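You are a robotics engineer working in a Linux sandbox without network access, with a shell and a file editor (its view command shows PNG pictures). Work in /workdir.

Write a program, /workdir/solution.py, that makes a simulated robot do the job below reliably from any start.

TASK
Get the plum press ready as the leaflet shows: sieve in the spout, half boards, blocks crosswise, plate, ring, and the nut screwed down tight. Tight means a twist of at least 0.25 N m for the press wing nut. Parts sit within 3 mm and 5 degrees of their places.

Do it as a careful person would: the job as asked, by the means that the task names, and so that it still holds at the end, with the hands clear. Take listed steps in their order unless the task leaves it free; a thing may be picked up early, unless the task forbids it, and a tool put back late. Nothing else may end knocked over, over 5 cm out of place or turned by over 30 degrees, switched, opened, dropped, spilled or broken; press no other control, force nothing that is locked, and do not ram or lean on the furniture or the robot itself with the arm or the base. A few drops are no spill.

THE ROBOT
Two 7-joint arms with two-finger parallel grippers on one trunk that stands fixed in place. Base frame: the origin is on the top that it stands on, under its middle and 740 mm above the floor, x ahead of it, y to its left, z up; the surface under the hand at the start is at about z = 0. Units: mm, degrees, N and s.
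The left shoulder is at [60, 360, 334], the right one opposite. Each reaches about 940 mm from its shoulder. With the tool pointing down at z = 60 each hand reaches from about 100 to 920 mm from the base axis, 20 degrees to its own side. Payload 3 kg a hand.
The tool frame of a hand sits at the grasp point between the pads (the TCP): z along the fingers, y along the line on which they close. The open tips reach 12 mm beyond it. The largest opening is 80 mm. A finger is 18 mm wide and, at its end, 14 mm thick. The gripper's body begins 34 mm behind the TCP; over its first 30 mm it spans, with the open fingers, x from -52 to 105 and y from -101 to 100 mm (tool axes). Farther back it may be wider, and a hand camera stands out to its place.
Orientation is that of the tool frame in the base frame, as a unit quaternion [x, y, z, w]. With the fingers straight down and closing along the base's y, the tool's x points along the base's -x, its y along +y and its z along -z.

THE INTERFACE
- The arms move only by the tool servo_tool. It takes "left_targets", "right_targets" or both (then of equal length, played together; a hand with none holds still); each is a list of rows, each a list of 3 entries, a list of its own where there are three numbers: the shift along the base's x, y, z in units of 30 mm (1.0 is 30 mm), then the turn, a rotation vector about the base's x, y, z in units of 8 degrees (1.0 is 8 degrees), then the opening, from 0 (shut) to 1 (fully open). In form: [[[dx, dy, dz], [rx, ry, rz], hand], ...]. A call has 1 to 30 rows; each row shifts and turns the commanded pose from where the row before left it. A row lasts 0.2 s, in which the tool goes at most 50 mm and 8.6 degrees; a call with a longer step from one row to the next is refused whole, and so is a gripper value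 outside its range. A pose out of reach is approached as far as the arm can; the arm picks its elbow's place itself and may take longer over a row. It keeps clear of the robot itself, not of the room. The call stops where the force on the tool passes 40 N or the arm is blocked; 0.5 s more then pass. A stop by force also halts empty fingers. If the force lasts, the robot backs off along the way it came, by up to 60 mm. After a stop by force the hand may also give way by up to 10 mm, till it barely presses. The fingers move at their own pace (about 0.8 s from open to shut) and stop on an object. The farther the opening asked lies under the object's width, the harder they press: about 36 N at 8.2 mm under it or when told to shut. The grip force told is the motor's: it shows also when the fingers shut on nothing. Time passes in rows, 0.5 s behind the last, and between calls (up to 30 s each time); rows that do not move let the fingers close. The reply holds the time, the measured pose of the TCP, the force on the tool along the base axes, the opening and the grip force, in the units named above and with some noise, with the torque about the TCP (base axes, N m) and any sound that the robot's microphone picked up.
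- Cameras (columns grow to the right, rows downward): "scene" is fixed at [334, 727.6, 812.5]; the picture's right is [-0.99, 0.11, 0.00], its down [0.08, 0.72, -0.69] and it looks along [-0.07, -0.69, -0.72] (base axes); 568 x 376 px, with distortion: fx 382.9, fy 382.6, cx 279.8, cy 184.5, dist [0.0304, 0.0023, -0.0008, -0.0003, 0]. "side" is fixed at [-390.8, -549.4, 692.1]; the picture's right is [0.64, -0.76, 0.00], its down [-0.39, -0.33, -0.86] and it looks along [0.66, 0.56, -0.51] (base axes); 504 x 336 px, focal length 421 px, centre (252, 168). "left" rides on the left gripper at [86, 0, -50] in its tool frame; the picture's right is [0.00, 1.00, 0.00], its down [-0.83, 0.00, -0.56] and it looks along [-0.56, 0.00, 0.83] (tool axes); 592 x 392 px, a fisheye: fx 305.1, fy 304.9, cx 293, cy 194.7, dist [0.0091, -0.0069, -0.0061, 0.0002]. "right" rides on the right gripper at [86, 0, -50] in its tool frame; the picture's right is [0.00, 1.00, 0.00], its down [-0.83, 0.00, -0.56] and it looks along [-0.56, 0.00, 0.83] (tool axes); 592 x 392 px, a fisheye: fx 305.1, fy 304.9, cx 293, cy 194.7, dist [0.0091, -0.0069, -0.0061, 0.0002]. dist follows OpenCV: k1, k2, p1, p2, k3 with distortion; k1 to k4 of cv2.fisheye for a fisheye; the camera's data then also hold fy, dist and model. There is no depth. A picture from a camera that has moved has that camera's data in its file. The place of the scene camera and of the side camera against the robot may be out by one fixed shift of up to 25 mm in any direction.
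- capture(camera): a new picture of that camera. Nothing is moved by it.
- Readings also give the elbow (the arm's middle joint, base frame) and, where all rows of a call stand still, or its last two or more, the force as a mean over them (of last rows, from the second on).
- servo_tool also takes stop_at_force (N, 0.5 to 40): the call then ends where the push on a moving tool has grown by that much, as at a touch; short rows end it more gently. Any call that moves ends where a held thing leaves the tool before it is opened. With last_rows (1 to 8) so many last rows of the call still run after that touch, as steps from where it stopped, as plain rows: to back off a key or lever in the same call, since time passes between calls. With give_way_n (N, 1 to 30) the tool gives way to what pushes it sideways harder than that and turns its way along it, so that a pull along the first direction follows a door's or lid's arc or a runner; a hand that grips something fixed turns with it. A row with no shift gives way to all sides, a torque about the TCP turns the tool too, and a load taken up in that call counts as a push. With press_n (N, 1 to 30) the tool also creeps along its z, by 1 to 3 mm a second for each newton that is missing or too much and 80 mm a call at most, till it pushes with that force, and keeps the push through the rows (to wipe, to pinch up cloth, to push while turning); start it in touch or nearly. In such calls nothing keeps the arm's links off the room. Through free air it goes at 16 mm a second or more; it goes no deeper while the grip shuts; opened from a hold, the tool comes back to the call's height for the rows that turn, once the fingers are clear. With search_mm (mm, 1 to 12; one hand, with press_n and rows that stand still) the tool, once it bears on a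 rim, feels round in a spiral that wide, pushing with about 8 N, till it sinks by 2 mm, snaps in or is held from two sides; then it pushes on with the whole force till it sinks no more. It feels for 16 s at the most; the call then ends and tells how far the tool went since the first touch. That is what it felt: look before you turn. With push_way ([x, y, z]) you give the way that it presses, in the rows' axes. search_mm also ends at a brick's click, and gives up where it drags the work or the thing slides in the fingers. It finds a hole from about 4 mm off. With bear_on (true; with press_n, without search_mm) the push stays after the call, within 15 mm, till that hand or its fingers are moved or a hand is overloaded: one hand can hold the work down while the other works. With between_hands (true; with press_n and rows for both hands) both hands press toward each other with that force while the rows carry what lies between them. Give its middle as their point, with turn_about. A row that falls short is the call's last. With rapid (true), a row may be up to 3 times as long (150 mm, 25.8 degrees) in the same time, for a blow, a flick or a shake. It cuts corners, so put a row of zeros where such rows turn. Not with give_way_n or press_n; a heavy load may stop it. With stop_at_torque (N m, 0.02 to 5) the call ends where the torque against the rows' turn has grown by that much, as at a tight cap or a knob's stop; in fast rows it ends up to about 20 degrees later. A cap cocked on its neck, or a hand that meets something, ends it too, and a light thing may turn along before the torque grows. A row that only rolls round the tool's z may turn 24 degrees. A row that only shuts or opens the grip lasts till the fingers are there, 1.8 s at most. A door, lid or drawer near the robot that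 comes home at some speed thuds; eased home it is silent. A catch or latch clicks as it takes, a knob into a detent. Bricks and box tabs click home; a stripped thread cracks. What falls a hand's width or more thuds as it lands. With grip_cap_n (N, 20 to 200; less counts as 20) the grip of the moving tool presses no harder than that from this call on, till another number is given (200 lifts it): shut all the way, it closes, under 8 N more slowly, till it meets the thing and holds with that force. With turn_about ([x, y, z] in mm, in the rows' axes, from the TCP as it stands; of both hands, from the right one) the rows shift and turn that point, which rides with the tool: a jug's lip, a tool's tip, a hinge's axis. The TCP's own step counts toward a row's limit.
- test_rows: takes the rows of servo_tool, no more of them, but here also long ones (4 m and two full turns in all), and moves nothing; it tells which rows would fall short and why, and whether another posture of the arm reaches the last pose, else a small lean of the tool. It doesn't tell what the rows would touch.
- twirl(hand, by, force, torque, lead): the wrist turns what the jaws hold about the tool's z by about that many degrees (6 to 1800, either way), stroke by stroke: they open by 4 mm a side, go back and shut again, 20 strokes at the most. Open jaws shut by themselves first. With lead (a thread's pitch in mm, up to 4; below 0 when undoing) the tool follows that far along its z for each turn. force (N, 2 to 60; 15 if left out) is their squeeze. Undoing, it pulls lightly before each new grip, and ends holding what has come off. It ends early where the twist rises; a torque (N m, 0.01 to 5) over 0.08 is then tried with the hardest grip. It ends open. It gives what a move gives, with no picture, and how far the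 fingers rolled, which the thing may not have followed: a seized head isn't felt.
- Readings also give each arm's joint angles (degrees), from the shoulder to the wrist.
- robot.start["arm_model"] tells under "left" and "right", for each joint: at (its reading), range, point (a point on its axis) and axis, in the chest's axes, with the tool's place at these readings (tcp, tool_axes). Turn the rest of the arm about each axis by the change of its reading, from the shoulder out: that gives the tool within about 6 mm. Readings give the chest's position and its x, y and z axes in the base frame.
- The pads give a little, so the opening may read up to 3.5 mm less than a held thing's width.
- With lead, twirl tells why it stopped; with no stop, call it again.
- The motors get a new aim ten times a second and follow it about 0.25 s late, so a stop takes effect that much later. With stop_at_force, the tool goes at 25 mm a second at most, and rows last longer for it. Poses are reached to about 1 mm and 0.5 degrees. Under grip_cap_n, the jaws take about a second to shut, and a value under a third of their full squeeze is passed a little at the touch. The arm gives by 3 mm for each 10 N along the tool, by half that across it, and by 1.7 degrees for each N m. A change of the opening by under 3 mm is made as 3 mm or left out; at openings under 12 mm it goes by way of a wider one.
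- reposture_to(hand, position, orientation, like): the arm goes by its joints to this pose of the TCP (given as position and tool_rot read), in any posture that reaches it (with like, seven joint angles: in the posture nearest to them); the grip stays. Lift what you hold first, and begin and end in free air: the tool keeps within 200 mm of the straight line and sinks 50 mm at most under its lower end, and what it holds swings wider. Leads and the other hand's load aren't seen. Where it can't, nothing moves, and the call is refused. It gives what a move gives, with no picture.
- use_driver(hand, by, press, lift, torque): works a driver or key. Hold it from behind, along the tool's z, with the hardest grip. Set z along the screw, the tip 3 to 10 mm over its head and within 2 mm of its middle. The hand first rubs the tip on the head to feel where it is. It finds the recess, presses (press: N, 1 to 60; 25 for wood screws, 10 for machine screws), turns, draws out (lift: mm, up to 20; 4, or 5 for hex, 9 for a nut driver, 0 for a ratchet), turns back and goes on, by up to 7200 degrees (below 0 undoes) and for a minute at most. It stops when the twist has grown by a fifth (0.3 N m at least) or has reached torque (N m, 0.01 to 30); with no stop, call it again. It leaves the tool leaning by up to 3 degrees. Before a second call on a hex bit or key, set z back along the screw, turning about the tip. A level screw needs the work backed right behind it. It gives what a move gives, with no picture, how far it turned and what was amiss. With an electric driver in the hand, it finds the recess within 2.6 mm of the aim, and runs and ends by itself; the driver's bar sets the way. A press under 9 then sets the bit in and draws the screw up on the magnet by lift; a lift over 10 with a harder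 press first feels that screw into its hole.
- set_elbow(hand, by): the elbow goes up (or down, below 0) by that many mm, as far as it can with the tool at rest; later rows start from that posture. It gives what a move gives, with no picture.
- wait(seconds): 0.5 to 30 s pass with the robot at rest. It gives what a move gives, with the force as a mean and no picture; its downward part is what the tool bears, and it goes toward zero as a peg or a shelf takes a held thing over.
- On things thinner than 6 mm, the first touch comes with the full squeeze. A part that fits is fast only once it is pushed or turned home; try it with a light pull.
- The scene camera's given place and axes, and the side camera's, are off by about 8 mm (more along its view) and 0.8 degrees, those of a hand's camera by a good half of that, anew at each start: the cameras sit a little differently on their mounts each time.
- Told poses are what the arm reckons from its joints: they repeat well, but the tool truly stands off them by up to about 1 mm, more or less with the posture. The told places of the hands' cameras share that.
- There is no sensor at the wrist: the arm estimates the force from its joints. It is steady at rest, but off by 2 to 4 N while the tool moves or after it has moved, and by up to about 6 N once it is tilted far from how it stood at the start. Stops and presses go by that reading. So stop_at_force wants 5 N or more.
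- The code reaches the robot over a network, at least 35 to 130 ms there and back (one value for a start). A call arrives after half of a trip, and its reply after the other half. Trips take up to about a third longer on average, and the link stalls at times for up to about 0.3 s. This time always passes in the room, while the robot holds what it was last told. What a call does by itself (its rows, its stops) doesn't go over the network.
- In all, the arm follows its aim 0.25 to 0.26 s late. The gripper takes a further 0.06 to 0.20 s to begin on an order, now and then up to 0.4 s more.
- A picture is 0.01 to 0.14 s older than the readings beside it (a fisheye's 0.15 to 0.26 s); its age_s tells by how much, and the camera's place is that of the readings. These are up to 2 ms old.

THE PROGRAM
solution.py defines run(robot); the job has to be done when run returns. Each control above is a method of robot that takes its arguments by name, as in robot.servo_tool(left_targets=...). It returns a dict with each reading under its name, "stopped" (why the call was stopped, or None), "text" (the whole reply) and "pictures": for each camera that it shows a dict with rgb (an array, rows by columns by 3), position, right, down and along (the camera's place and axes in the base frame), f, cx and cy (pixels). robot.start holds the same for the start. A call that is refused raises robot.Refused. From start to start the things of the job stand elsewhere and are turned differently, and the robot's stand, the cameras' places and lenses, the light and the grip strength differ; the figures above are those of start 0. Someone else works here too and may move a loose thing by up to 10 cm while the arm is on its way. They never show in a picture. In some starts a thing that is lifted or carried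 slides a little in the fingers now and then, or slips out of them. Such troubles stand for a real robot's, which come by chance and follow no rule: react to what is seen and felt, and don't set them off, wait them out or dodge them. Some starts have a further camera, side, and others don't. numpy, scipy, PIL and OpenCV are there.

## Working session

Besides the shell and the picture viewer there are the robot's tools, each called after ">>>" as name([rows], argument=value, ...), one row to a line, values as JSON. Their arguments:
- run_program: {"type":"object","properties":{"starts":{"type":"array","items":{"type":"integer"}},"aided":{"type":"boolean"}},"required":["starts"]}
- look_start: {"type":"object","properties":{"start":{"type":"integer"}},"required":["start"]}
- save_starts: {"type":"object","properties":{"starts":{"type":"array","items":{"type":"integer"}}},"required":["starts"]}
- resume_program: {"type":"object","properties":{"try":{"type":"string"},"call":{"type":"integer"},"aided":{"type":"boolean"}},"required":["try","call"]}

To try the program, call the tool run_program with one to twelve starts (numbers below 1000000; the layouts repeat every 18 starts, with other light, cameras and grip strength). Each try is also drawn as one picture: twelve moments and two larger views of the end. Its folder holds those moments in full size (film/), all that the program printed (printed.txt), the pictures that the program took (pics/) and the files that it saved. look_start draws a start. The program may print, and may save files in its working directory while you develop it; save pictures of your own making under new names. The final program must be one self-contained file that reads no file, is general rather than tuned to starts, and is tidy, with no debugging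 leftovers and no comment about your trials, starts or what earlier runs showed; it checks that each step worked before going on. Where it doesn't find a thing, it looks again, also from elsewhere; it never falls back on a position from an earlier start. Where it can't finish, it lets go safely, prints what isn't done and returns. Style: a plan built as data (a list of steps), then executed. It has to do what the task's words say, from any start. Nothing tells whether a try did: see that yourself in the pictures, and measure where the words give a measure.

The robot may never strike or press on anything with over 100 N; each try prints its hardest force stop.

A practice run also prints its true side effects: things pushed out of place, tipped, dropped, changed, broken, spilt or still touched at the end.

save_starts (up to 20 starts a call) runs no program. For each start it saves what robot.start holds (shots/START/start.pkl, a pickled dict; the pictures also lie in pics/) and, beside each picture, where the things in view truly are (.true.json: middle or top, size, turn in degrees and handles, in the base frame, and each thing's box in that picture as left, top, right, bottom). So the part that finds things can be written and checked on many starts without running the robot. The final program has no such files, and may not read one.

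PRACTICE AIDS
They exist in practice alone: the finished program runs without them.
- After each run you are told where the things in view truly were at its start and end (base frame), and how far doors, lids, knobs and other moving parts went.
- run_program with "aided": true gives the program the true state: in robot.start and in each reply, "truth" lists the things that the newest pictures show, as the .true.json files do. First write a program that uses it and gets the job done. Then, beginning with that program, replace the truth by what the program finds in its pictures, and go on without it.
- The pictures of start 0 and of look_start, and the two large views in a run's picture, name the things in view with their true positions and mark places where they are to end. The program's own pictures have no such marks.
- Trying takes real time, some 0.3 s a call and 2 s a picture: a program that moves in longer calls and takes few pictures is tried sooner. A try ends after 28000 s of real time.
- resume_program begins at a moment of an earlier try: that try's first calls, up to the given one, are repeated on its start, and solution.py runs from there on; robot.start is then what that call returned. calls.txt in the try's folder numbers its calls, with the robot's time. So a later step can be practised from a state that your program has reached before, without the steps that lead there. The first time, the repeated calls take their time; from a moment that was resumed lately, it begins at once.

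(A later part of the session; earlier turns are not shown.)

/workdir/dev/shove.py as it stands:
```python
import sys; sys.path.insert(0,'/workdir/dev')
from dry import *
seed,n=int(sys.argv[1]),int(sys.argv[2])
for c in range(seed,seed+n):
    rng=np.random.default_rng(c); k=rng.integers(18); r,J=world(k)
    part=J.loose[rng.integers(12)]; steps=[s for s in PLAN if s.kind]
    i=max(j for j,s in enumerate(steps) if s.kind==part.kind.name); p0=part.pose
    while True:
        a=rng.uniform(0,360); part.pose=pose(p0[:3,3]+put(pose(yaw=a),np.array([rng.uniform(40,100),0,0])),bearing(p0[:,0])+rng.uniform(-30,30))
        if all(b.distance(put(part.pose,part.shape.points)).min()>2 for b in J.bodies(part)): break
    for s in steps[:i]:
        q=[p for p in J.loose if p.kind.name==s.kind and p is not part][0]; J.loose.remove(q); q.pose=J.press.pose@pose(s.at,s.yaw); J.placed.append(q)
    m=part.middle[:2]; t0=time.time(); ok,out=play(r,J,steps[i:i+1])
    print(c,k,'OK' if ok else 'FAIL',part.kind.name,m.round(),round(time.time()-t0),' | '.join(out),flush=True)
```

>>> run_program(starts=[0,1,2,3,4,7], aided=true)

```text
start 0: the program ran to its end; ended at 815 s after 452 calls; force stops 0; side effects: none; picture: runs/012_start0/film.png
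truly, at the start (base frame, mm): half board middle [169.0, -170.0, 14.0], turned -71.0 degrees; half board middle [388.0, -116.0, 14.0], turned -73.0 degrees; notched block middle [140.0, 132.0, 11.0], turned 33.0 degrees; notched block middle [231.0, 238.0, 11.0], turned 0.0 degrees; notched block middle [224.0, 303.0, 11.0], turned 9.0 degrees; notched block middle [288.0, 172.0, 11.0], turned -15.0 degrees; notched block middle [354.0, 246.0, 11.0], turned 3.0 degrees; notched block middle [347.0, 301.0, 11.0], turned 3.0 degrees; pressure plate middle [230.0, -385.0, 11.0], turned -112.0 degrees; thrust ring middle [248.0, -282.0, 5.0], turned -82.0 degrees; juice sieve middle [291.0, -204.0, 15.0], turned -81.0 degrees; press wing nut middle [515.0, -136.0, 12.0], turned -83.0 degrees; press leaflet middle [569.0, 227.0, 133.0], turned -104.0 degrees
truly, at the end (base frame, mm): half board middle [269.0, 0.0, 178.0], turned 91.0 degrees; half board middle [332.0, -1.0, 178.0], turned -90.0 degrees; notched block middle [300.0, -32.0, 223.0], turned 0.0 degrees; notched block middle [268.0, 0.0, 206.0], turned -90.0 degrees; notched block middle [332.0, 0.0, 206.0], turned -90.0 degrees; notched block middle [299.0, 32.0, 223.0], turned 0.0 degrees; notched block middle [301.0, -33.0, 189.0], turned 0.0 degrees; notched block middle [300.0, 32.0, 189.0], turned 0.0 degrees; pressure plate middle [300.0, 0.0, 244.0], turned -21.0 degrees; thrust ring middle [300.0, 0.0, 259.0], turned -40.0 degrees; juice sieve middle [183.0, 0.0, 99.0], turned 85.0 degrees; press wing nut middle [300.0, 0.0, 276.0], turned -33.0 degrees; press leaflet middle [569.0, 227.0, 133.0], turned -104.0 degrees
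near half board: the board was not caught
layer 2, block 2: the block is not where it was
ring: the ring did not go in
ring: the ring did not go in
ring: the ring did not go in
The press is ready.

start 1: the program ran to its end; ended at 451 s after 300 calls; force stops 1, the hardest at 40 N; side effects: none; picture: runs/012_start1/film.png
truly, at the start (base frame, mm): half board middle [170.0, 10.0, 14.0], turned -79.0 degrees; half board middle [373.0, -56.0, 14.0], turned -99.0 degrees; notched block middle [169.0, 235.0, 11.0], turned 12.0 degrees; notched block middle [278.0, 324.0, 11.0], turned 33.0 degrees; notched block middle [182.0, 456.0, 11.0], turned -1.0 degrees; notched block middle [411.0, 310.0, 11.0], turned -42.0 degrees; notched block middle [403.0, 391.0, 11.0], turned 7.0 degrees; notched block middle [382.0, 478.0, 11.0], turned 0.0 degrees; pressure plate middle [174.0, -208.0, 11.0], turned -59.0 degrees; thrust ring middle [429.0, -202.0, 5.0], turned -99.0 degrees; juice sieve middle [585.0, -20.0, 15.0], turned -70.0 degrees; press wing nut middle [459.0, 45.0, 12.0], turned -94.0 degrees; press leaflet middle [590.0, 341.0, 133.0], turned -90.0 degrees
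truly, at the end (base frame, mm): half board middle [318.0, 149.0, 178.0], turned 91.0 degrees; half board middle [382.0, 149.0, 178.0], turned -90.0 degrees; notched block middle [169.0, 235.0, 11.0], turned 12.0 degrees; notched block middle [278.0, 324.0, 11.0], turned 33.0 degrees; notched block middle [349.0, 182.0, 189.0], turned 0.0 degrees; notched block middle [399.0, 320.0, 11.0], turned -41.0 degrees; notched block middle [403.0, 391.0, 11.0], turned 7.0 degrees; notched block middle [350.0, 118.0, 189.0], turned -179.0 degrees; pressure plate middle [174.0, -208.0, 11.0], turned -59.0 degrees; thrust ring middle [429.0, -202.0, 5.0], turned -99.0 degrees; juice sieve middle [233.0, 150.0, 99.0], turned 110.0 degrees; press wing nut middle [459.0, 45.0, 12.0], turned -94.0 degrees; press leaflet middle [590.0, 341.0, 133.0], turned -90.0 degrees; enamel beaker middle [233.0, 150.0, 26.0], turned -90.0 degrees
layer 2, block 1: the block slipped out of the hand
layer 2, block 1: the block slipped out of the hand
layer 2, block 1: the block slipped out of the hand
layer 2, block 1: the block slipped out of the hand
layer 2, block 1: the block slipped out of the hand
layer 2, block 1: the block slipped out of the hand
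layer 2, block 1: the block slipped out of the hand
layer 2, block 1: the block slipped out of the hand
Not done: layer 2, block 1; layer 2, block 2; layer 3, block 1; layer 3, block 2; plate; ring; nut on the spindle; nut screwed down tight; hands clear

start 2: the program ran to its end; ended at 832 s after 427 calls; force stops 0; side effects: none; picture: runs/012_start2/film.png
truly, at the start (base frame, mm): half board middle [216.0, -247.0, 14.0], turned -80.0 degrees; half board middle [347.0, -150.0, 14.0], turned -103.0 degrees; notched block middle [138.0, 115.0, 11.0], turned 19.0 degrees; notched block middle [162.0, 200.0, 11.0], turned 7.0 degrees; notched block middle [192.0, 292.0, 11.0], turned 41.0 degrees; notched block middle [339.0, 105.0, 11.0], turned 4.0 degrees; notched block middle [332.0, 220.0, 11.0], turned -13.0 degrees; notched block middle [423.0, 291.0, 11.0], turned 4.0 degrees; pressure plate middle [241.0, -381.0, 11.0], turned -84.0 degrees; thrust ring middle [345.0, -370.0, 5.0], turned -110.0 degrees; juice sieve middle [513.0, -247.0, 15.0], turned -117.0 degrees; press wing nut middle [473.0, -110.0, 12.0], turned -107.0 degrees; press leaflet middle [611.0, 182.0, 133.0], turned -90.0 degrees
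truly, at the end (base frame, mm): half board middle [331.0, 0.0, 178.0], turned -90.0 degrees; half board middle [269.0, 1.0, 178.0], turned 89.0 degrees; notched block middle [300.0, -33.0, 223.0], turned 0.0 degrees; notched block middle [267.0, 0.0, 206.0], turned -90.0 degrees; notched block middle [332.0, 0.0, 206.0], turned -90.0 degrees; notched block middle [300.0, 32.0, 223.0], turned 0.0 degrees; notched block middle [300.0, 32.0, 189.0], turned 0.0 degrees; notched block middle [300.0, -32.0, 189.0], turned 0.0 degrees; pressure plate middle [300.0, -1.0, 244.0], turned 10.0 degrees; thrust ring middle [300.0, 1.0, 259.0], turned -51.0 degrees; juice sieve middle [183.0, 0.0, 99.0], turned 19.0 degrees; press wing nut middle [300.0, 0.0, 276.0], turned -19.0 degrees
near half board: the board slipped out of the hand
layer 3, block 1: the block slipped out of the hand
layer 3, block 2: the left arm was held up: stopped in row 18 (left hand): the held thing left the tool; the commanded pose is now the measured one
layer 3, block 2: the block slipped out of the hand
layer 3, block 2: the block is not where it was
The press is ready.

start 3: the program ran to its end; ended at 475 s after 358 calls; force stops 0; side effects: press block is still touched; picture: runs/012_start3/film.png
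truly, at the start (base frame, mm): half board middle [218.0, -268.0, 14.0], turned -60.0 degrees; half board middle [362.0, -184.0, 14.0], turned -113.0 degrees; notched block middle [251.0, 105.0, 11.0], turned -26.0 degrees; notched block middle [219.0, 198.0, 11.0], turned -9.0 degrees; notched block middle [199.0, 273.0, 11.0], turned -1.0 degrees; notched block middle [433.0, 126.0, 11.0], turned -4.0 degrees; notched block middle [346.0, 189.0, 11.0], turned 20.0 degrees; notched block middle [358.0, 293.0, 11.0], turned 24.0 degrees; pressure plate middle [276.0, -448.0, 11.0], turned -113.0 degrees; thrust ring middle [382.0, -362.0, 5.0], turned -63.0 degrees; juice sieve middle [472.0, -276.0, 15.0], turned -125.0 degrees; press wing nut middle [500.0, -180.0, 12.0], turned -101.0 degrees; press leaflet middle [651.0, 182.0, 133.0], turned -74.0 degrees
truly, at the end (base frame, mm): half board middle [382.0, -51.0, 178.0], turned -90.0 degrees; half board middle [319.0, -51.0, 178.0], turned 91.0 degrees; notched block middle [251.0, 105.0, 11.0], turned -26.0 degrees; notched block middle [383.0, -50.0, 228.0], turned -90.0 degrees; notched block middle [199.0, 273.0, 11.0], turned -1.0 degrees; notched block middle [383.0, -50.0, 206.0], turned 91.0 degrees; notched block middle [351.0, -83.0, 189.0], turned 1.0 degrees; notched block middle [350.0, -18.0, 189.0], turned 0.0 degrees; pressure plate middle [276.0, -448.0, 11.0], turned -113.0 degrees; thrust ring middle [382.0, -362.0, 5.0], turned -63.0 degrees; juice sieve middle [233.0, -50.0, 99.0], turned 20.0 degrees; press wing nut middle [500.0, -180.0, 12.0], turned -101.0 degrees; enamel beaker middle [233.0, -50.0, 26.0], turned -90.0 degrees; press leaflet middle [651.0, 182.0, 133.0], turned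 -74.0 degrees
layer 2, block 1: the block did not go in
layer 2, block 1: the block slipped out of the hand
layer 2, block 1: the block did not go in
layer 2, block 1: the block met something on its way
layer 2, block 1: the block did not go in
layer 2, block 1: the block did not go in
layer 2, block 1: the block did not go in
layer 2, block 1: the block did not go in
Not done: layer 2, block 1; layer 2, block 2; layer 3, block 1; layer 3, block 2; plate; ring; nut on the spindle; nut screwed down tight; hands clear

start 4: the program ran to its end; ended at 530 s after 434 calls; force stops 0; side effects: none; picture: runs/012_start4/film.png
truly, at the start (base frame, mm): half board middle [230.0, -96.0, 14.0], turned -126.0 degrees; half board middle [402.0, -123.0, 14.0], turned -99.0 degrees; notched block middle [271.0, 218.0, 11.0], turned 25.0 degrees; notched block middle [252.0, 302.0, 11.0], turned -4.0 degrees; notched block middle [284.0, 395.0, 11.0], turned -31.0 degrees; notched block middle [497.0, 121.0, 11.0], turned 18.0 degrees; notched block middle [419.0, 213.0, 11.0], turned -7.0 degrees; notched block middle [426.0, 364.0, 11.0], turned 23.0 degrees; pressure plate middle [218.0, -278.0, 11.0], turned -95.0 degrees; thrust ring middle [434.0, -306.0, 5.0], turned -57.0 degrees; juice sieve middle [510.0, -222.0, 15.0], turned -93.0 degrees; press wing nut middle [530.0, -105.0, 12.0], turned -54.0 degrees; press leaflet middle [632.0, 393.0, 133.0], turned -98.0 degrees
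truly, at the end (base frame, mm): half board middle [230.0, -96.0, 14.0], turned -126.0 degrees; half board middle [402.0, -123.0, 14.0], turned -99.0 degrees; notched block middle [271.0, 218.0, 11.0], turned 25.0 degrees; notched block middle [252.0, 302.0, 11.0], turned -4.0 degrees; notched block middle [284.0, 395.0, 11.0], turned -31.0 degrees; notched block middle [497.0, 121.0, 11.0], turned 18.0 degrees; notched block middle [419.0, 213.0, 11.0], turned -7.0 degrees; notched block middle [426.0, 364.0, 11.0], turned 23.0 degrees; pressure plate middle [218.0, -278.0, 11.0], turned -95.0 degrees; thrust ring middle [434.0, -306.0, 5.0], turned -57.0 degrees; juice sieve middle [555.0, 7.0, 15.0], turned -42.0 degrees; press wing nut middle [530.0, -105.0, 12.0], turned -54.0 degrees; press leaflet middle [632.0, 393.0, 133.0], turned -98.0 degrees
sieve in the spout: the right arm was held up: stopped in row 14 (right hand): the held thing left the tool; the commanded pose is now the measured one
sieve in the spout: the sieve slipped out of the hand
sieve in the spout: the sieve is not where it was
sieve in the spout: the sieve is not where it was
sieve in the spout: the sieve is not where it was
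sieve in the spout: the sieve is not where it was
sieve in the spout: the sieve is not where it was
sieve in the spout: the sieve is not where it was
Not done: sieve in the spout; far half board; near half board; layer 1, block 1; layer 1, block 2; layer 2, block 1; layer 2, block 2; layer 3, block 1; layer 3, block 2; plate; ring; nut on the spindle; nut screwed down tight; hands clear

start 7: the program ran to its end; ended at 522 s after 311 calls; force stops 0; side effects: none; picture: runs/012_start7/film.png
truly, at the start (base frame, mm): half board middle [145.0, 31.0, 14.0], turned -58.0 degrees; half board middle [445.0, 11.0, 14.0], turned -98.0 degrees; notched block middle [187.0, 254.0, 11.0], turned 31.0 degrees; notched block middle [279.0, 337.0, 11.0], turned -15.0 degrees; notched block middle [221.0, 398.0, 11.0], turned -1.0 degrees; notched block middle [409.0, 285.0, 11.0], turned -18.0 degrees; notched block middle [384.0, 398.0, 11.0], turned 4.0 degrees; notched block middle [381.0, 483.0, 11.0], turned 19.0 degrees; pressure plate middle [143.0, -163.0, 11.0], turned -78.0 degrees; thrust ring middle [292.0, -139.0, 5.0], turned -108.0 degrees; juice sieve middle [442.0, -154.0, 15.0], turned -89.0 degrees; press wing nut middle [561.0, 98.0, 12.0], turned -94.0 degrees; press leaflet middle [650.0, 465.0, 133.0], turned -102.0 degrees
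truly, at the end (base frame, mm): half board middle [319.0, 150.0, 178.0], turned 90.0 degrees; half board middle [381.0, 150.0, 178.0], turned -90.0 degrees; notched block middle [187.0, 254.0, 11.0], turned 31.0 degrees; notched block middle [349.0, 118.0, 223.0], turned 180.0 degrees; notched block middle [382.0, 150.0, 206.0], turned -90.0 degrees; notched block middle [318.0, 149.0, 206.0], turned 90.0 degrees; notched block middle [350.0, 117.0, 189.0], turned 180.0 degrees; notched block middle [350.0, 182.0, 189.0], turned 0.0 degrees; pressure plate middle [143.0, -163.0, 11.0], turned -78.0 degrees; thrust ring middle [292.0, -139.0, 5.0], turned -108.0 degrees; juice sieve middle [233.0, 150.0, 99.0], turned 14.0 degrees; press wing nut middle [561.0, 98.0, 12.0], turned -94.0 degrees
layer 1, block 1: the block is not where it was
layer 1, block 2: the block is not to be seen in the hand
layer 1, block 2: the block is not to be seen in the hand
layer 3, block 2: no block is within reach
layer 3, block 2: no block is within reach
layer 3, block 2: no block is within reach
layer 3, block 2: no block is within reach
layer 3, block 2: no block is within reach
layer 3, block 2: no block is within reach
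layer 3, block 2: no block is within reach
layer 3, block 2: no block is within reach
Not done: layer 3, block 2; plate; ring; nut on the spindle; nut screwed down tight; hands clear
```

```bash
cd /workdir
grep -c OK tmp/s1.txt; grep FAIL tmp/s1.txt | cut -c1-150; echo; sed -n '/STEP ring/,$p' runs/012_start0/debug.txt | grep -v "fit press" | cut -c1-330
```

```text
115
4 13 FAIL block [427.  14.] 37 !!no block is within reach | !!no block is within reach | !!no block is within reach | !!no block is within reach
30 1 FAIL block [128. 255.] 43 !!no block is within reach | !!no block is within reach | !!no block is within reach | !!no block is within reach
62 8 FAIL block [403. -12.] 42 !!no block is within reach | !!no block is within reach | !!no block is within reach | !!no block is within reach
70 11 FAIL board [ 165. -320.] 16 !!no board is within reach | !!no board is within reach | !!no board is within reach | !!no board is within reach
90 11 FAIL board [ 162. -314.] 15 !!no board is within reach | !!no board is within reach | !!no board is within reach | !!no board is within reach

[358 536] STEP ring
[361 543]   jaws 47.0 -> 47.2 F [ 0.6  1.5 -0.3]
[361 543]   travel right [205.  23.  61.  -8.  40.  -0.] err [-0.7 -0.8  0.4 -0.2  0.4  0.5] q [ 14.   7.   6. 163.   3.  51.   2.]
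[361 543]   GRASP ring 34 right [205.  23.  16.  -8.  40.  -0.] skew 0 slant 0 cost 5.4 hold [ 0.8  0.2 16.5]
[363 544]    fit ring  0.80 moved [-0.3  0.1 -0.2  0.   0.   0. ] at [ 248.1 -281.1   -0.2]  pic 363
[365 547]   slide right err [-0.6  0.1  0.1 -0.2  0.1 -0. ] F [ 0.   1.2 -0.1] w 47.2 None
[366 549]   jaws 0 -> 32.5 F [-0.1  1.1  0. ]
[369 551]    fit ring in hand 0.76 moved [ 0.3  0.7 -0.   0.2  0.7 -0. ] at [ 247.8 -280.9   44.6]  pic 369
[371 557]   travel right [433.  56. 311.   4.  39.  -0.] err [ 0.4  0.6 -0.1  0.2  0.1 -0.2] q [ 33.   8.  26. 112.  -4. 101.   0.]
[373 558]    fit ring in hand 0.60 moved [ 0.7  0.8 -2.   4.6 -3.3  0. ] at [301.5   1.3 292.7]  pic 373
[373 558]    fit ring in hand 0.52 moved [ 2.3  3.2 -1.5 10.7 -7.1  0.1] at [301.4   0.8 293.5]  pic 373
[373 558]    fit ring in hand 0.67 moved [-0.1 -1.4 -2.6  2.  -1.4  0. ] at [302.4   2.  292.4]  pic 373
[373 558]    fit ring in hand 0.58 moved [ 3.9  5.5 -1.1  5.6 -3.2  0.3] at [301.6   0.6 298.5]  pic 373
[373 558]    fit ring in hand 0.57 moved [-2.5 -4.4  2.8  4.2 -3.1  0. ] at [301.5   1.4 292.4]  pic 373
[373 558]    fit ring in hand 0.30 moved [ 0.8  0.4  1.5  0.6 -0.6  0.1] at [298.1  -5.1 297.7]  pic 373
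[373 558]    fit ring in hand 0.75 moved [-1.9 -3.8 -3.7 -3.9  2.3  0. ] at [302.4   2.7 292.4]  pic 373
[374 561]   slide right err [ 0.7  0.6  0.7 -0.  -0.1  0.3] F [ 1.7  2.1 -1.6] w 32.5 None
[376 562]    fit ring in hand 0.79 moved [ 0.1  0.5  0.6 -0.1  0.2 -0. ] at [300.9   1.7 295.9]  pic 376
[377 563]   slide right err [-0.2 -0.1  0.2  0.4  0.   0.1] F [ 2.1  2.4 -1.2] w 32.5 None
[379 564]    fit ring in hand 0.84 moved [-0.1 -0.1 -0.5 -0.1  0.2  0. ] at [299.8   0.7 294.5]  pic 379
[381 566]   STOPPED servo_tool stopped in row 13 (right hand): the force on the tool changed by as much as was asked; the commanded pose now lies on the row's line, as far along as the tool got
[381 569]   slide right err [-0.1  0.5 12.  -0.   0.3  0.1] F [ 2.4  3.8 -1.6] w 32.8 stopped in row 13 (right hand): the force on the tool changed by as much as was asked; the commanded pose now lies on the row's line, as far along as the tool got
[382 570] SETBACK Setback('the ring did not go in')
[382 570] STEP ring
[384 572]   travel right [437.  56. 313.   3.  59.  -1.] err [ 0.4  0.3  0.  -0.1 -0.2  0.1] q [ 36.  23.  25.  96.  -7. 122.   5.]
[386 573]    fit ring in hand 0.83 moved [ 0.2 -0.2  0.6 -0.5  0.2 -0. ] at [301.    0.1 295.3]  pic 386
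[387 574]   slide right err [-0.9 -0.5  0.2  0.3  0.  -0.3] F [ 2.4  0.3 -1.8] w 32.8 None
[389 575]    fit ring in hand 0.81 moved [ 0.3  0.1  0.2 -0.3 -0.2  0. ] at [299.6   0.3 295.1]  pic 389
[390 576]   slide right err [ 0.6  0.5 -0.1 -0.   0.3  0.1] F [ 0.5  1.  -1.5] w 32.8 None
[392 577]    fit ring in hand 0.80 moved [-0.2 -0.   0.  -0.1 -0.  -0.1] at [300.7   1.2 294.7]  pic 392
[394 578]   STOPPED servo_tool stopped in row 13 (right hand): the force on the tool changed by as much as was asked; the commanded pose now lies on the row's line, as far along as the tool got
[394 581]   slide right err [ 0.   0.4 11.9  0.3 -0.2 -0.2] F [0.9 3.3 1. ] w 32.8 stopped in row 13 (right hand): the force on the tool changed by as much as was asked; the commanded pose now lies on the row's line, as far along as the tool got
[395 583] SETBACK Setback('the ring did not go in')
[395 583] STEP ring
[397 584]   travel right [437.  56. 312.   4.  59.  -0.] err [ 0.1 -0.1 -0.3 -0.1 -0.1 -0.2] q [ 36.  23.  25.  97.  -6. 122.   4.]
[399 585]    fit ring in hand 0.81 moved [-0.3 -0.   0.  -0.1  0.1 -0.1] at [300.2  -0.1 294.4]  pic 399
[401 586]   STOPPED servo_tool stopped in row 13 (right hand): the force on the tool changed by as much as was asked; the commanded pose now lies on the row's line, as far along as the tool got
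[401 590]   slide right err [-0.2  0.4 11.4 -0.1  0.3  0.1] F [-0.1  1.4 -2.5] w 32.8 stopped in row 13 (right hand): the force on the tool changed by as much as was asked; the commanded pose now lies on the row's line, as far along as the tool got
[402 592] SETBACK Setback('the ring did not go in')
[402 592] STEP ring
[404 593]   travel right [437.  56. 312.   4.  59.  -0.] err [ 0.5 -0.2 -0.1  0.2  0.   0.1] q [ 36.  22.  25.  97.  -7. 121.   4.]
[406 594]    fit ring in hand 0.87 moved [ 0.4 -0.   0.5  0.3 -0.1  0.1] at [301.   -0.1 295.1]  pic 406
[407 595]   slide right err [-0.1  0.4 -0.1 -0.2 -0.1 -0.3] F [ 1.5  2.7 -0.6] w 32.8 None
[409 596]    fit ring in hand 0.82 moved [-0.2  0.2  0.1  0.3  0.2 -0. ] at [300.1   1.  294.9]  pic 409
[411 601]   slide right err [-0.5  0.3  0.9  0.1  0.1 -0.3] F [-0.1  1.9  5.6] w 32.5 None
[412 602]   jaws 40.5 -> 40.5 F [0.9 2.6 2. ]
[415 605]    fit ring  0.91 moved [ 0.3 -0.7 -0.1  0.3 -0.1 -0. ] at [300.    0.6 255. ]  pic 415
[415 605]   ERROR ring [0.4 0.3] [-0.3  0.  -0.3]
[415 605] STEP nut on the spindle
[418 612]   jaws 71.0 -> 70.5 F [-0.5  1.2 -0.9]
[418 612]   travel right [502.  26.  63. -19.  10.  -0.] err [-0.2 -0.3  0.1 -0.4 -0.1  0.2] q [ 17.  24.   8. 130.  -1.  36.  19.]
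[418 612]   GRASP nut 58 right [502.  26.  18. -19.  10.  -0.] skew 0 slant 0 cost 4.2 hold [-6.8  0.  18.4]
[420 613]    fit nut  0.67 moved [-0.4  0.4 -0.7  0.   0.  -0.1] at [ 515.7 -135.5   -0.7]  pic 420
[422 616]   slide right err [-0.3 -0.2 -0.2  0.2  0.2  0.1] F [-1.1  1.1  1.1] w 70.5 None
[423 618]   jaws 0 -> 57.8 F [-1.2  1.2  1.2]
[426 620]    fit nut in hand 0.77 moved [-0.2  0.7  0.2 -0.1  0.1  0. ] at [ 515.1 -134.8   44.3]  pic 426
[428 625]   travel right [428.  56. 313.  34.  10.   0.] err [-0.1  0.1 -0.1 -0.1 -0.1 -0.3] q [ 34. -16.  23. 136.   0.  67. -34.]
[430 626]    fit nut in hand 0.73 moved [ 1.1  0.5 -0.1  0.3 -0.2 -0.4] at [301.5   0.5 294.5]  pic 430
[431 628]   slide right err [-0.3 -0.2 -0.3  0.2 -0.4  0. ] F [-0.6  0.8 -3. ] w 57.8 None
[433 629]    fit nut in hand 0.75 moved [0.  0.1 0.2 0.1 0.1 0.1] at [300.4   0.3 294.4]  pic 433
[435 630]   STOPPED servo_tool stopped in row 8 (right hand): the force on the tool changed by as much as was asked; the commanded pose now lies on the row's line, as far along as the tool got
[435 632]   slide right err [ 0.2  0.3  0.6 -0.   0.   0.1] F [-1.2 -0.3 -0.7] w 57.8 stopped in row 8 (right hand): the force on the tool changed by as much as was asked; the commanded pose now lies on the row's line, as far along as the tool got
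[436 634]   jaws 65.8 -> 65.8 F [-1.2 -1.2  2.3]
[439 636]    fit nut  0.78 moved [-0.3  0.  -0.9  0.   0.   0. ] at [300.2   0.9 273.5]  pic 439
[439 636]   ERROR nut [1.4 0.1] [-0.   0.6 -1.3]
[439 636] STEP nut screwed down tight
[442 639]   jaws 71.0 -> 70.8 F [-1.7  0.2  1.1]
[442 639]   travel right [433.  56. 336.  34.  -0.   0.] err [-0.1 -0.4  0.8  0.  -0.3 -0. ] q [ 35. -22.  20. 139.   8.  61. -40.]
[444 640]    fit nut  0.80 moved [-0.   0.4  0.1  0.1 -0.1  0.1] at [300.2   1.3 273.6]  pic 444
[445 643]   slide right err [-0.2  0.3 -1.2  0.  -0.3 -0.1] F [-0.8  0.5  0. ] w 70.8 None
[446 643]   twirl {'hand': 'right', 'by': 1080, 'force': 20, 'torque': 0.4, 'lead': 2.0} {'stopped': None, 'right_position': [300.0, -0.2, 283.1], 'right_wrist_force': [0.1, -0.7, -1.2], 'right_torque': [0.18, 0.1, 0.12], 'right_width': 73.0, 'fingers rolled': 1070.0, 'strokes': 7} t: 705.7
[447 706]   twirl {'hand': 'right', 'by': 1080, 'force': 20, 'torque': 0.4, 'lead': 2.0} {'stopped': None, 'right_position': [299.7, 0.4, 278.6], 'right_wrist_force': [-0.3, 2.2, -0.8], 'right_torque': [-0.32, 0.15, 0.14], 'right_width': 73.0, 'fingers rolled': 900.0, 'strokes': 6} t: 767.3
[448 767]   twirl {'hand': 'right', 'by': 1080, 'force': 20, 'torque': 0.4, 'lead': 2.0} {'stopped': 'the grip shut on nothing', 'right_position': [299.7, 0.2, 274.0], 'right_wrist_force': [-2.2, 2.0, -0.5], 'right_torque': [-0.1, -0.18, 0.07], 'right_width': 32.5, 'fingers rolled': 233.0, 'strokes': 3} t: 807.7
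[448 767]   STOPPED twirl the grip shut on nothing
[449 809]   jaws 71.0 -> 70.5 F [-2.1  2.  -0.5]
[450 811] STEP hands clear
[452 815]   travel right [279. -14. 400.  14.  25.   0.] err [-0.5 -0.1 -0.9  0.3 -0.  -0.2] q [ -7. -34.  -3. 139.  -6. 100.  -9.]
[452 815] END cpu 79
```

```bash
cd /workdir && for k in 0 1 2 3 4 7; do echo == $k; grep -E "GRASP|SETBACK|STOPPED|SOUND|ERROR|jaws 0 " runs/012_start$k/debug.txt | cut -c1-150 | sed 's/  */ /g' | awk '{printf "%s%s", ($3=="GRASP"?"\n":" ; "), $0} END {print ""}' | sed 's/; \[[0-9 ]*\]/;/g; s/ F \[[^]]*\]//g; s/ hold \[[^]]*\]//g' | cut -c1-330 | head -19; done
```

```text
== 0

[57 71] GRASP sieve 44 right [280. 34. 34. -64. 38. 0.] skew 0 slant 0 cost 8.2 ; jaws 0 -> 42.5 ; STOPPED servo_tool stopped in row 13 (right hand): the force on the tool changed by as much as was asked; the commanded pose now lies on the ; ERROR sieve [0.2 0.2] [ 0.2 -0. 0.1]
[84 122] GRASP board 14 left [592. -55. 31. -18. 38. 0.] skew 0 slant 0 cost 11.3 ; jaws 0 -> 12.5 ; ERROR board [1.3 1. ] [ 0.5 -1.1 0. ]
[122 180] GRASP board 14 right [213. 56. 30. -91. 52. 0.] skew 36 slant 1 cost 18.1 ; jaws 0 -> 0.0 ; SETBACK Setback('the board was not caught')
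[136 205] GRASP board 14 right [214. 63. 30. -99. 52. 0.] skew 0 slant 1 cost 16.0 ; jaws 0 -> 12.2 ; ERROR board [0.5 1.1] [-0.3 0.6 -0. ]
[165 253] GRASP block 36 left [314. -21. 33. -66. 25. 0.] skew 0 slant 0 cost 10.4 ; jaws 0 -> 35.5 ; ERROR block [1.3 0.5] [ 1.1 -0.7 -0.1]
[192 294] GRASP block 24 left [316. -10. 23. 14. 38. 0.] skew 0 slant 0 cost 10.5 ; jaws 0 -> 23.5 ; STOPPED servo_tool stopped in row 9 (left hand): the force on the tool changed by as much as was asked; the commanded pose now lies on the ; ERROR block [0.3 0.3] [ 0.3 -0.2 -0.1]
[216 331] GRASP block 24 left [202. -15. 22. 24. 52. -0.] skew 0 slant 0 cost 8.6 ; jaws 0 -> 23.5 ; ERROR block [0.5 0.5] [ 0.3 -0.5 0.1]
[246 375] GRASP block 24 left [242. -31. 23. 30. 45. 0.] skew 0 slant 0 cost 10.4 ; SETBACK Setback('the block is not where it was')
[254 386] GRASP block 24 left [272. -13. 23. 12. 30. -0.] skew 0 slant 0 cost 7.8 ; jaws 0 -> 23.5 ; ERROR block [0.3 0.5] [ 0.2 0.1 -0.2]
[281 426] GRASP block 36 left [239. -71. 33. 14. 25. 0.] skew 0 slant 0 cost 9.1 ; jaws 0 -> 35.8 ; ERROR block [0.3 0.5] [-0. 0.1 -0.3]
[305 464] GRASP block 36 left [297. -40. 33. -65. -25. 0.] skew 0 slant 0 cost 9.8 ; jaws 0 -> 36.2 ; ERROR block [1.3 0.4] [-1.3 0. -0.3]
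[331 502] GRASP plate 36 right [176. -8. 23. -22. 52. 0.] skew 0 slant 0 cost 4.6 ; jaws 0 -> 35.2 ; ERROR plate [0.7 0.1] [ 0. -0.3 -0.7]
[361 543] GRASP ring 34 right [205. 23. 16. -8. 40. -0.] skew 0 slant 0 cost 5.4 ; jaws 0 -> 32.5 ; STOPPED servo_tool stopped in row 13 (right hand): the force on the tool changed by as much as was asked; the commanded pose now lies on t ; SETBACK Setback('the ring did not go in') ; STOPPED servo_tool stopped in row 13 (right h
[418 612] GRASP nut 58 right [502. 26. 18. -19. 10. -0.] skew 0 slant 0 cost 4.2 ; jaws 0 -> 57.8 ; STOPPED servo_tool stopped in row 8 (right hand): the force on the tool changed by as much as was asked; the commanded pose now lies on th ; ERROR nut [1.4 0.1] [-0. 0.6 -1.3] ; STOPPED twirl the grip shut on nothing
== 1

[57 76] GRASP sieve 44 right [625. 33. 34. -33. 30. 0.] skew 0 slant 0 cost 9.1 ; jaws 0 -> 42.3 ; STOPPED servo_tool stopped in row 13 (right hand): the force on the tool changed by as much as was asked; the commanded pose now lies on th ; ERROR sieve [0.3 0.3] [-0.3 0. -0.1]
[89 120] GRASP board 38 right [441. 43. 31. -52. 45. 0.] skew 0 slant 0 cost 7.3 ; jaws 0 -> 36.8 ; STOPPED servo_tool stopped in row 8 (right hand): the force on the tool changed by as much as was asked; the commanded pose now lies on th ; ERROR board [0.8 0.9] [ 0.5 -0.8 -0.2]
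[117 170] GRASP board 38 right [387. 73. 31. 106. -30. 0.] skew -12 slant 0 cost 14.0 ; jaws 0 -> 38.3 ; STOPPED servo_tool stopped in row 8 (right hand): the force on the tool changed by as much as was asked; the commanded pose now lies on th ; ERROR board [1.8 0.9] [-1. -1. -0.]
[147 218] GRASP block 6 left [297. 23. 33. 67. 25. -0.] skew 0 slant 0 cost 9.8 ; STOPPED servo_tool stopped in row 7 (left hand): the force on the tool changed by as much as was asked; the commanded pose now lies on the ; jaws 0 -> 5.2 ; ERROR block [0.5 0.5] [ 0.3 -0.4 -0.2]
[175 264] GRASP block 24 left [176. 33. 23. -33. 45. 0.] skew 0 slant 0 cost 11.5 ; jaws 0 -> 23.5 ; ERROR block [0.7 0.1] [-0.4 0.5 0.2]
[199 301] GRASP block 36 left [354. -9. 33. 57. 25. -0.] skew 0 slant 0 cost 7.8 ; jaws 0 -> 35.1 ; STOPPED servo_tool stopped in row 3 (left hand): the held thing left the tool; the commanded pose is now the measured one ; SETBACK Setback('the block slipped out of the hand')
[212 321] GRASP block 36 left [354. -9. 33. 57. 25. -0.] skew 0 slant 0 cost 7.8 ; jaws 0 -> 35.4 ; STOPPED servo_tool stopped in row 2 (left hand): the force on the tool passed its limit at 40 N (the readings are from after the stop); th ; SETBACK Setback('the block slipped out of the hand')
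[225 341] GRASP block 36 left [351. -9. 33. 57. 25. -0.] skew 0 slant 0 cost 7.7 ; jaws 0 -> 35.4 ; STOPPED servo_tool stopped in row 3 (left hand): the held thing left the tool; the commanded pose is now the measured one ; SETBACK Setback('the block slipped out of the hand')
[238 360] GRASP block 36 left [350. -8. 33. 57. 25. 0.] skew 0 slant 0 cost 7.7 ; jaws 0 -> 35.4 ; STOPPED servo_tool stopped in row 3 (left hand): the held thing left the tool; the commanded pose is now the measured one ; SETBACK Setback('the block slipped out of the hand')
[251 380] GRASP block 36 left [350. -8. 33. 57. 25. -0.] skew 0 slant 0 cost 7.7 ; jaws 0 -> 35.1 ; STOPPED servo_tool stopped in row 3 (left hand): the held thing left the tool; the commanded pose is now the measured one ; SETBACK Setback('the block slipped out of the hand')
[264 399] GRASP block 36 left [349. -8. 33. 57. 25. 0.] skew 0 slant 0 cost 7.7 ; jaws 0 -> 35.4 ; STOPPED servo_tool stopped in row 3 (left hand): the held thing left the tool; the commanded pose is now the measured one ; SETBACK Setback('the block slipped out of the hand')
[277 419] GRASP block 36 left [347. -8. 33. 57. 25. 0.] skew 0 slant 0 cost 7.5 ; jaws 0 -> 35.4 ; STOPPED servo_tool stopped in row 3 (left hand): the held thing left the tool; the commanded pose is now the measured one ; SETBACK Setback('the block slipped out of the hand')
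[290 439] GRASP block 36 left [343. -8. 33. 57. 25. 0.] skew 0 slant 0 cost 7.3 ; jaws 0 -> 35.4 ; STOPPED servo_tool stopped in row 3 (left hand): the held thing left the tool; the commanded pose is now the measured one ; SETBACK Setback('the block slipped out of the hand')
== 2

[57 68] GRASP sieve 44 right [467. 14. 34. -14. 30. 0.] skew 0 slant 0 cost 7.4 ; jaws 0 -> 43.1 ; STOPPED servo_tool stopped in row 13 (right hand): the force on the tool changed by as much as was asked; the commanded pose now lies on the ; ERROR sieve [0.1 0.1] [-0. -0. 0.1]
[80 107] GRASP board 38 right [201. 35. 31. -26. 45. 0.] skew 0 slant 0 cost 5.5 ; jaws 0 -> 37.0 ; STOPPED servo_tool stopped in row 8 (right hand): the force on the tool changed by as much as was asked; the commanded pose now lies on th ; ERROR board [0.8 1. ] [-0.5 0.1 -0.3]
[107 142] GRASP board 38 right [364. 35. 30. -48. 52. 0.] skew 0 slant 0 cost 10.6 ; jaws 0 -> 37.0 ; STOPPED servo_tool stopped in row 5 (right hand): the held thing left the tool; the commanded pose is now the measured one ; SETBACK Setback('the board slipped out of the hand')
[120 158] GRASP board 38 right [366. 35. 30. -52. 52. 0.] skew 0 slant 0 cost 9.5 ; jaws 0 -> 37.0 ; STOPPED servo_tool stopped in row 8 (right hand): the force on the tool changed by as much as was asked; the commanded pose now lies on th ; ERROR board [0.9 0.9] [ 0.1 0.4 -0. ]
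[150 208] GRASP block 6 left [322. -12. 33. -74. 25. 0.] skew 0 slant 0 cost 9.9 ; jaws 0 -> 5.6 ; ERROR block [0.2 0.3] [-0.1 0.1 -0.1]
[177 247] GRASP block 24 left [329. -26. 23. 13. 38. -0.] skew 0 slant 0 cost 11.8 ; jaws 0 -> 23.5 ; ERROR block [0.3 0.4] [0.2 0. 0.1]
[201 282] GRASP block 24 left [175. -12. 22. 52. 52. -0.] skew 0 slant 0 cost 10.3 ; jaws 0 -> 23.5 ; ERROR block [0.3 0.2] [ 0.1 -0.2 -0.2]
[227 323] GRASP block 24 left [204. -50. 23. 57. 38. 0.] skew 0 slant 0 cost 12.4 ; jaws 0 -> 23.2 ; ERROR block [0.9 0.3] [-0.3 -0.1 -0.8]
[255 382] GRASP block 36 left [250. -72. 32. 1. 12. 0.] skew 0 slant 1 cost 13.4 ; jaws 0 -> 36.7 ; STOPPED servo_tool stopped in row 5 (left hand): the held thing left the tool; the commanded pose is now the measured one ; SETBACK Setback('the block slipped out of the hand')
[268 416] GRASP block 36 left [253. -72. 33. 22. 25. -0.] skew 12 slant 0 cost 12.6 ; jaws 0 -> 36.1 ; ERROR block [0.6 0.6] [ 0.2 -0.5 -0.2]
[295 463] GRASP block 24 left [410. -38. 23. 54. 45. 0.] skew 12 slant 0 cost 13.5 ; jaws 0 -> 23.5 ; STOPPED servo_tool stopped in row 18 (left hand): the held thing left the tool; the commanded pose is now the measured one ; SETBACK Setback('the left arm was held up: stopped in row 18 (left hand): the held thing left the tool;
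[314 518] GRASP block 24 left [367. -15. 22. 28. 20. -0.] skew 0 slant 0 cost 8.3 ; SETBACK Setback('the block is not where it was')
[322 529] GRASP block 24 left [281. -9. 23. 23. 38. -0.] skew 0 slant 0 cost 7.6 ; jaws 0 -> 23.2 ; ERROR block [0.3 0.1] [ 0.2 -0.3 -0. ]
[348 564] GRASP plate 36 right [187. -7. 23. -23. 52. 0.] skew 0 slant 0 cost 5.1 ; jaws 0 -> 35.6 ; STOPPED servo_tool stopped in row 24 (right hand): the force on the tool changed by as much as was asked; the commanded pose now lies on t ; ERROR plate [1.3 0.2] [ 0.1 -0.9 -1. ]
[369 596] GRASP ring 34 right [285. -2. 16. 2. 30. 0.] skew 0 slant 0 cost 4.9 ; jaws 0 -> 32.8 ; ERROR ring [0.7 0.5] [ 0.5 0.5 -0.1]
[393 628] GRASP nut 58 right [482. 32. 19. -49. 20. 0.] skew 0 slant 0 cost 7.0 ; jaws 0 -> 57.7 ; STOPPED servo_tool stopped in row 8 (right hand): the force on the tool changed by as much as was asked; the commanded pose now lies on th ; ERROR nut [1.4 0.3] [ 0.2 0.2 -1.4] ; STOPPED twirl the grip shut on nothing
== 3

[57 71] GRASP sieve 44 right [420. 11. 34. -11. 30. 0.] skew 0 slant 0 cost 8.0 ; jaws 0 -> 43.0 ; STOPPED servo_tool stopped in row 13 (right hand): the force on the tool changed by as much as was asked; the commanded pose now lies on the ; ERROR sieve [0.5 0. ] [-0.3 -0.4 0. ]
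[83 109] GRASP board 38 right [191. 30. 31. -0. 45. 0.] skew 0 slant 0 cost 6.2 ; jaws 0 -> 37.0 ; STOPPED servo_tool stopped in row 8 (right hand): the force on the tool changed by as much as was asked; the commanded pose now lies on th ; ERROR board [0.3 1. ] [ 0.3 -0.5 -0.4]
[110 152] GRASP board 14 right [ 340. 28. 30. -117. 52. -0.] skew 24 slant 0 cost 14.5 ; jaws 0 -> 12.4 ; ERROR board [0.6 1.1] [-0.3 -0.4 -0.2]
[140 202] GRASP block 6 left [364. -25. 33. -46. 25. 0.] skew 0 slant 0 cost 10.0 ; jaws 0 -> 5.6 ; ERROR block [0.6 0.8] [-0.2 -0.7 0.1]
[167 242] GRASP block 24 left [325. -10. 22. 34. 20. 0.] skew 0 slant 0 cost 9.9 ; jaws 0 -> 23.6 ; STOPPED servo_tool stopped in row 9 (left hand): the force on the tool changed by as much as was asked; the commanded pose now lies on the ; ERROR block [0.2 0.2] [-0.1 -0.2 0.2]
[192 282] GRASP block 36 left [438. -32. 32. -63. 12. -0.] skew 0 slant 0 cost 8.9 ; jaws 0 -> 36.2 ; STOPPED servo_tool stopped in row 5 (left hand): the held thing left the tool; the commanded pose is now the measured one ; SETBACK Setback('the block did not go in') ; SETBACK Setback('the block slipped out of the hand')
[279 385] GRASP block 24 left [249. -42. 23. 33. 38. 0.] skew 0 slant 0 cost 10.1 ; jaws 0 -> 23.6 ; STOPPED servo_tool stopped in row 3 (left hand): the force on the tool changed by as much as was asked; the commanded pose now lies on the ; SETBACK Setback('the block did not go in') ; STOPPED servo_tool stopped in row 16 (left 
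== 4

[57 74] GRASP sieve 44 right [466. 17. 34. 13. 20. -0.] skew 0 slant 0 cost 7.9 ; jaws 0 -> 42.9 ; SOUND ['heard: thud'] ; STOPPED servo_tool stopped in row 14 (right hand): the held thing left the tool; the commanded pose is now the measured one ; SETBACK Setback('the right arm was held up: stopped in row 14 (right hand): the h
[124 165] GRASP sieve 44 right [604. 36. 34. -6. 38. -0.] skew 0 slant 0 cost 8.5 ; SETBACK Setback('the sieve is not where it was')
[176 225] GRASP sieve 44 right [604. 36. 34. -6. 38. -0.] skew 0 slant 0 cost 8.5 ; SETBACK Setback('the sieve is not where it was')
[228 289] GRASP sieve 44 right [604. 36. 34. -6. 38. -0.] skew 0 slant 0 cost 8.5 ; SETBACK Setback('the sieve is not where it was')
[280 351] GRASP sieve 44 right [603. 36. 34. -6. 38. -0.] skew 0 slant 0 cost 8.5 ; SETBACK Setback('the sieve is not where it was')
[332 414] GRASP sieve 44 right [604. 36. 34. -6. 38. -0.] skew 0 slant 0 cost 8.5 ; SETBACK Setback('the sieve is not where it was')
[384 477] GRASP sieve 44 right [604. 36. 34. -6. 38. -0.] skew 0 slant 0 cost 8.5 ; SETBACK Setback('the sieve is not where it was')
== 7

[57 76] GRASP sieve 44 right [429. 28. 34. 17. 20. -0.] skew 0 slant 0 cost 8.0 ; jaws 0 -> 41.8 ; ERROR sieve [0.4 0.8] [-0.4 0.4 -0.2]
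[82 117] GRASP board 38 right [538. 43. 31. -52. 45. 0.] skew 0 slant 0 cost 7.2 ; jaws 0 -> 36.7 ; STOPPED servo_tool stopped in row 8 (right hand): the force on the tool changed by as much as was asked; the commanded pose now lies on the ; ERROR board [0.9 1.3] [-0.4 -0. 0.5]
[106 160] GRASP board 14 right [ 391. 75. 30. -133. 52. 0.] skew 0 slant 0 cost 15.8 ; jaws 0 -> 12.2 ; ERROR board [0.7 1.2] [ 0. 0.6 -0. ]
[136 209] GRASP block 6 left [393. 20. 33. 89. 25. 0.] skew 0 slant 0 cost 10.1 ; SETBACK Setback('the block is not where it was')
[152 228] GRASP block 6 left [375. 6. 33. 88. 25. 0.] skew 0 slant 0 cost 10.2 ; jaws 0 -> 5.2 ; STOPPED servo_tool stopped in row 9 (left hand): the force on the tool changed by as much as was asked; the commanded pose now lies on the ; ERROR block [0.7 0.5] [-0.4 -0.6 0.2]
[180 274] GRASP block 6 left [454. 17. 33. -88. -25. -0.] skew 0 slant 0 cost 12.9 ; jaws 0 -> 5.0 ; SETBACK Setback('the block is not to be seen in the hand') ; SETBACK Setback('the block is not to be seen in the hand') ; STOPPED servo_tool stopped in row 9 (left hand): the force on the tool changed by as much as was asked; the
[214 320] GRASP block 24 left [215. 10. 22. -11. 52. 0.] skew 0 slant 0 cost 12.3 ; jaws 0 -> 23.4 ; ERROR block [0.2 0.4] [-0.1 0.1 0.2]
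[241 379] GRASP block 6 left [307. -12. 33. -97. -25. 0.] skew 0 slant 0 cost 14.6 ; jaws 0 -> 5.2 ; ERROR block [1. 0.2] [ 0.1 -1. -0.1]
[268 420] GRASP block 6 left [268. -8. 33. 83. 25. 0.] skew 0 slant 0 cost 11.8 ; jaws 0 -> 4.9 ; ERROR block [1.2 0.6] [-1.2 -0.1 -0. ] ; SETBACK Setback('no block is within reach') ; SETBACK Setback('no block is within reach') ; SETBACK Setback('no block is within reach') ; SETBACK Setback('no block is within reach') ; SETBACK
```

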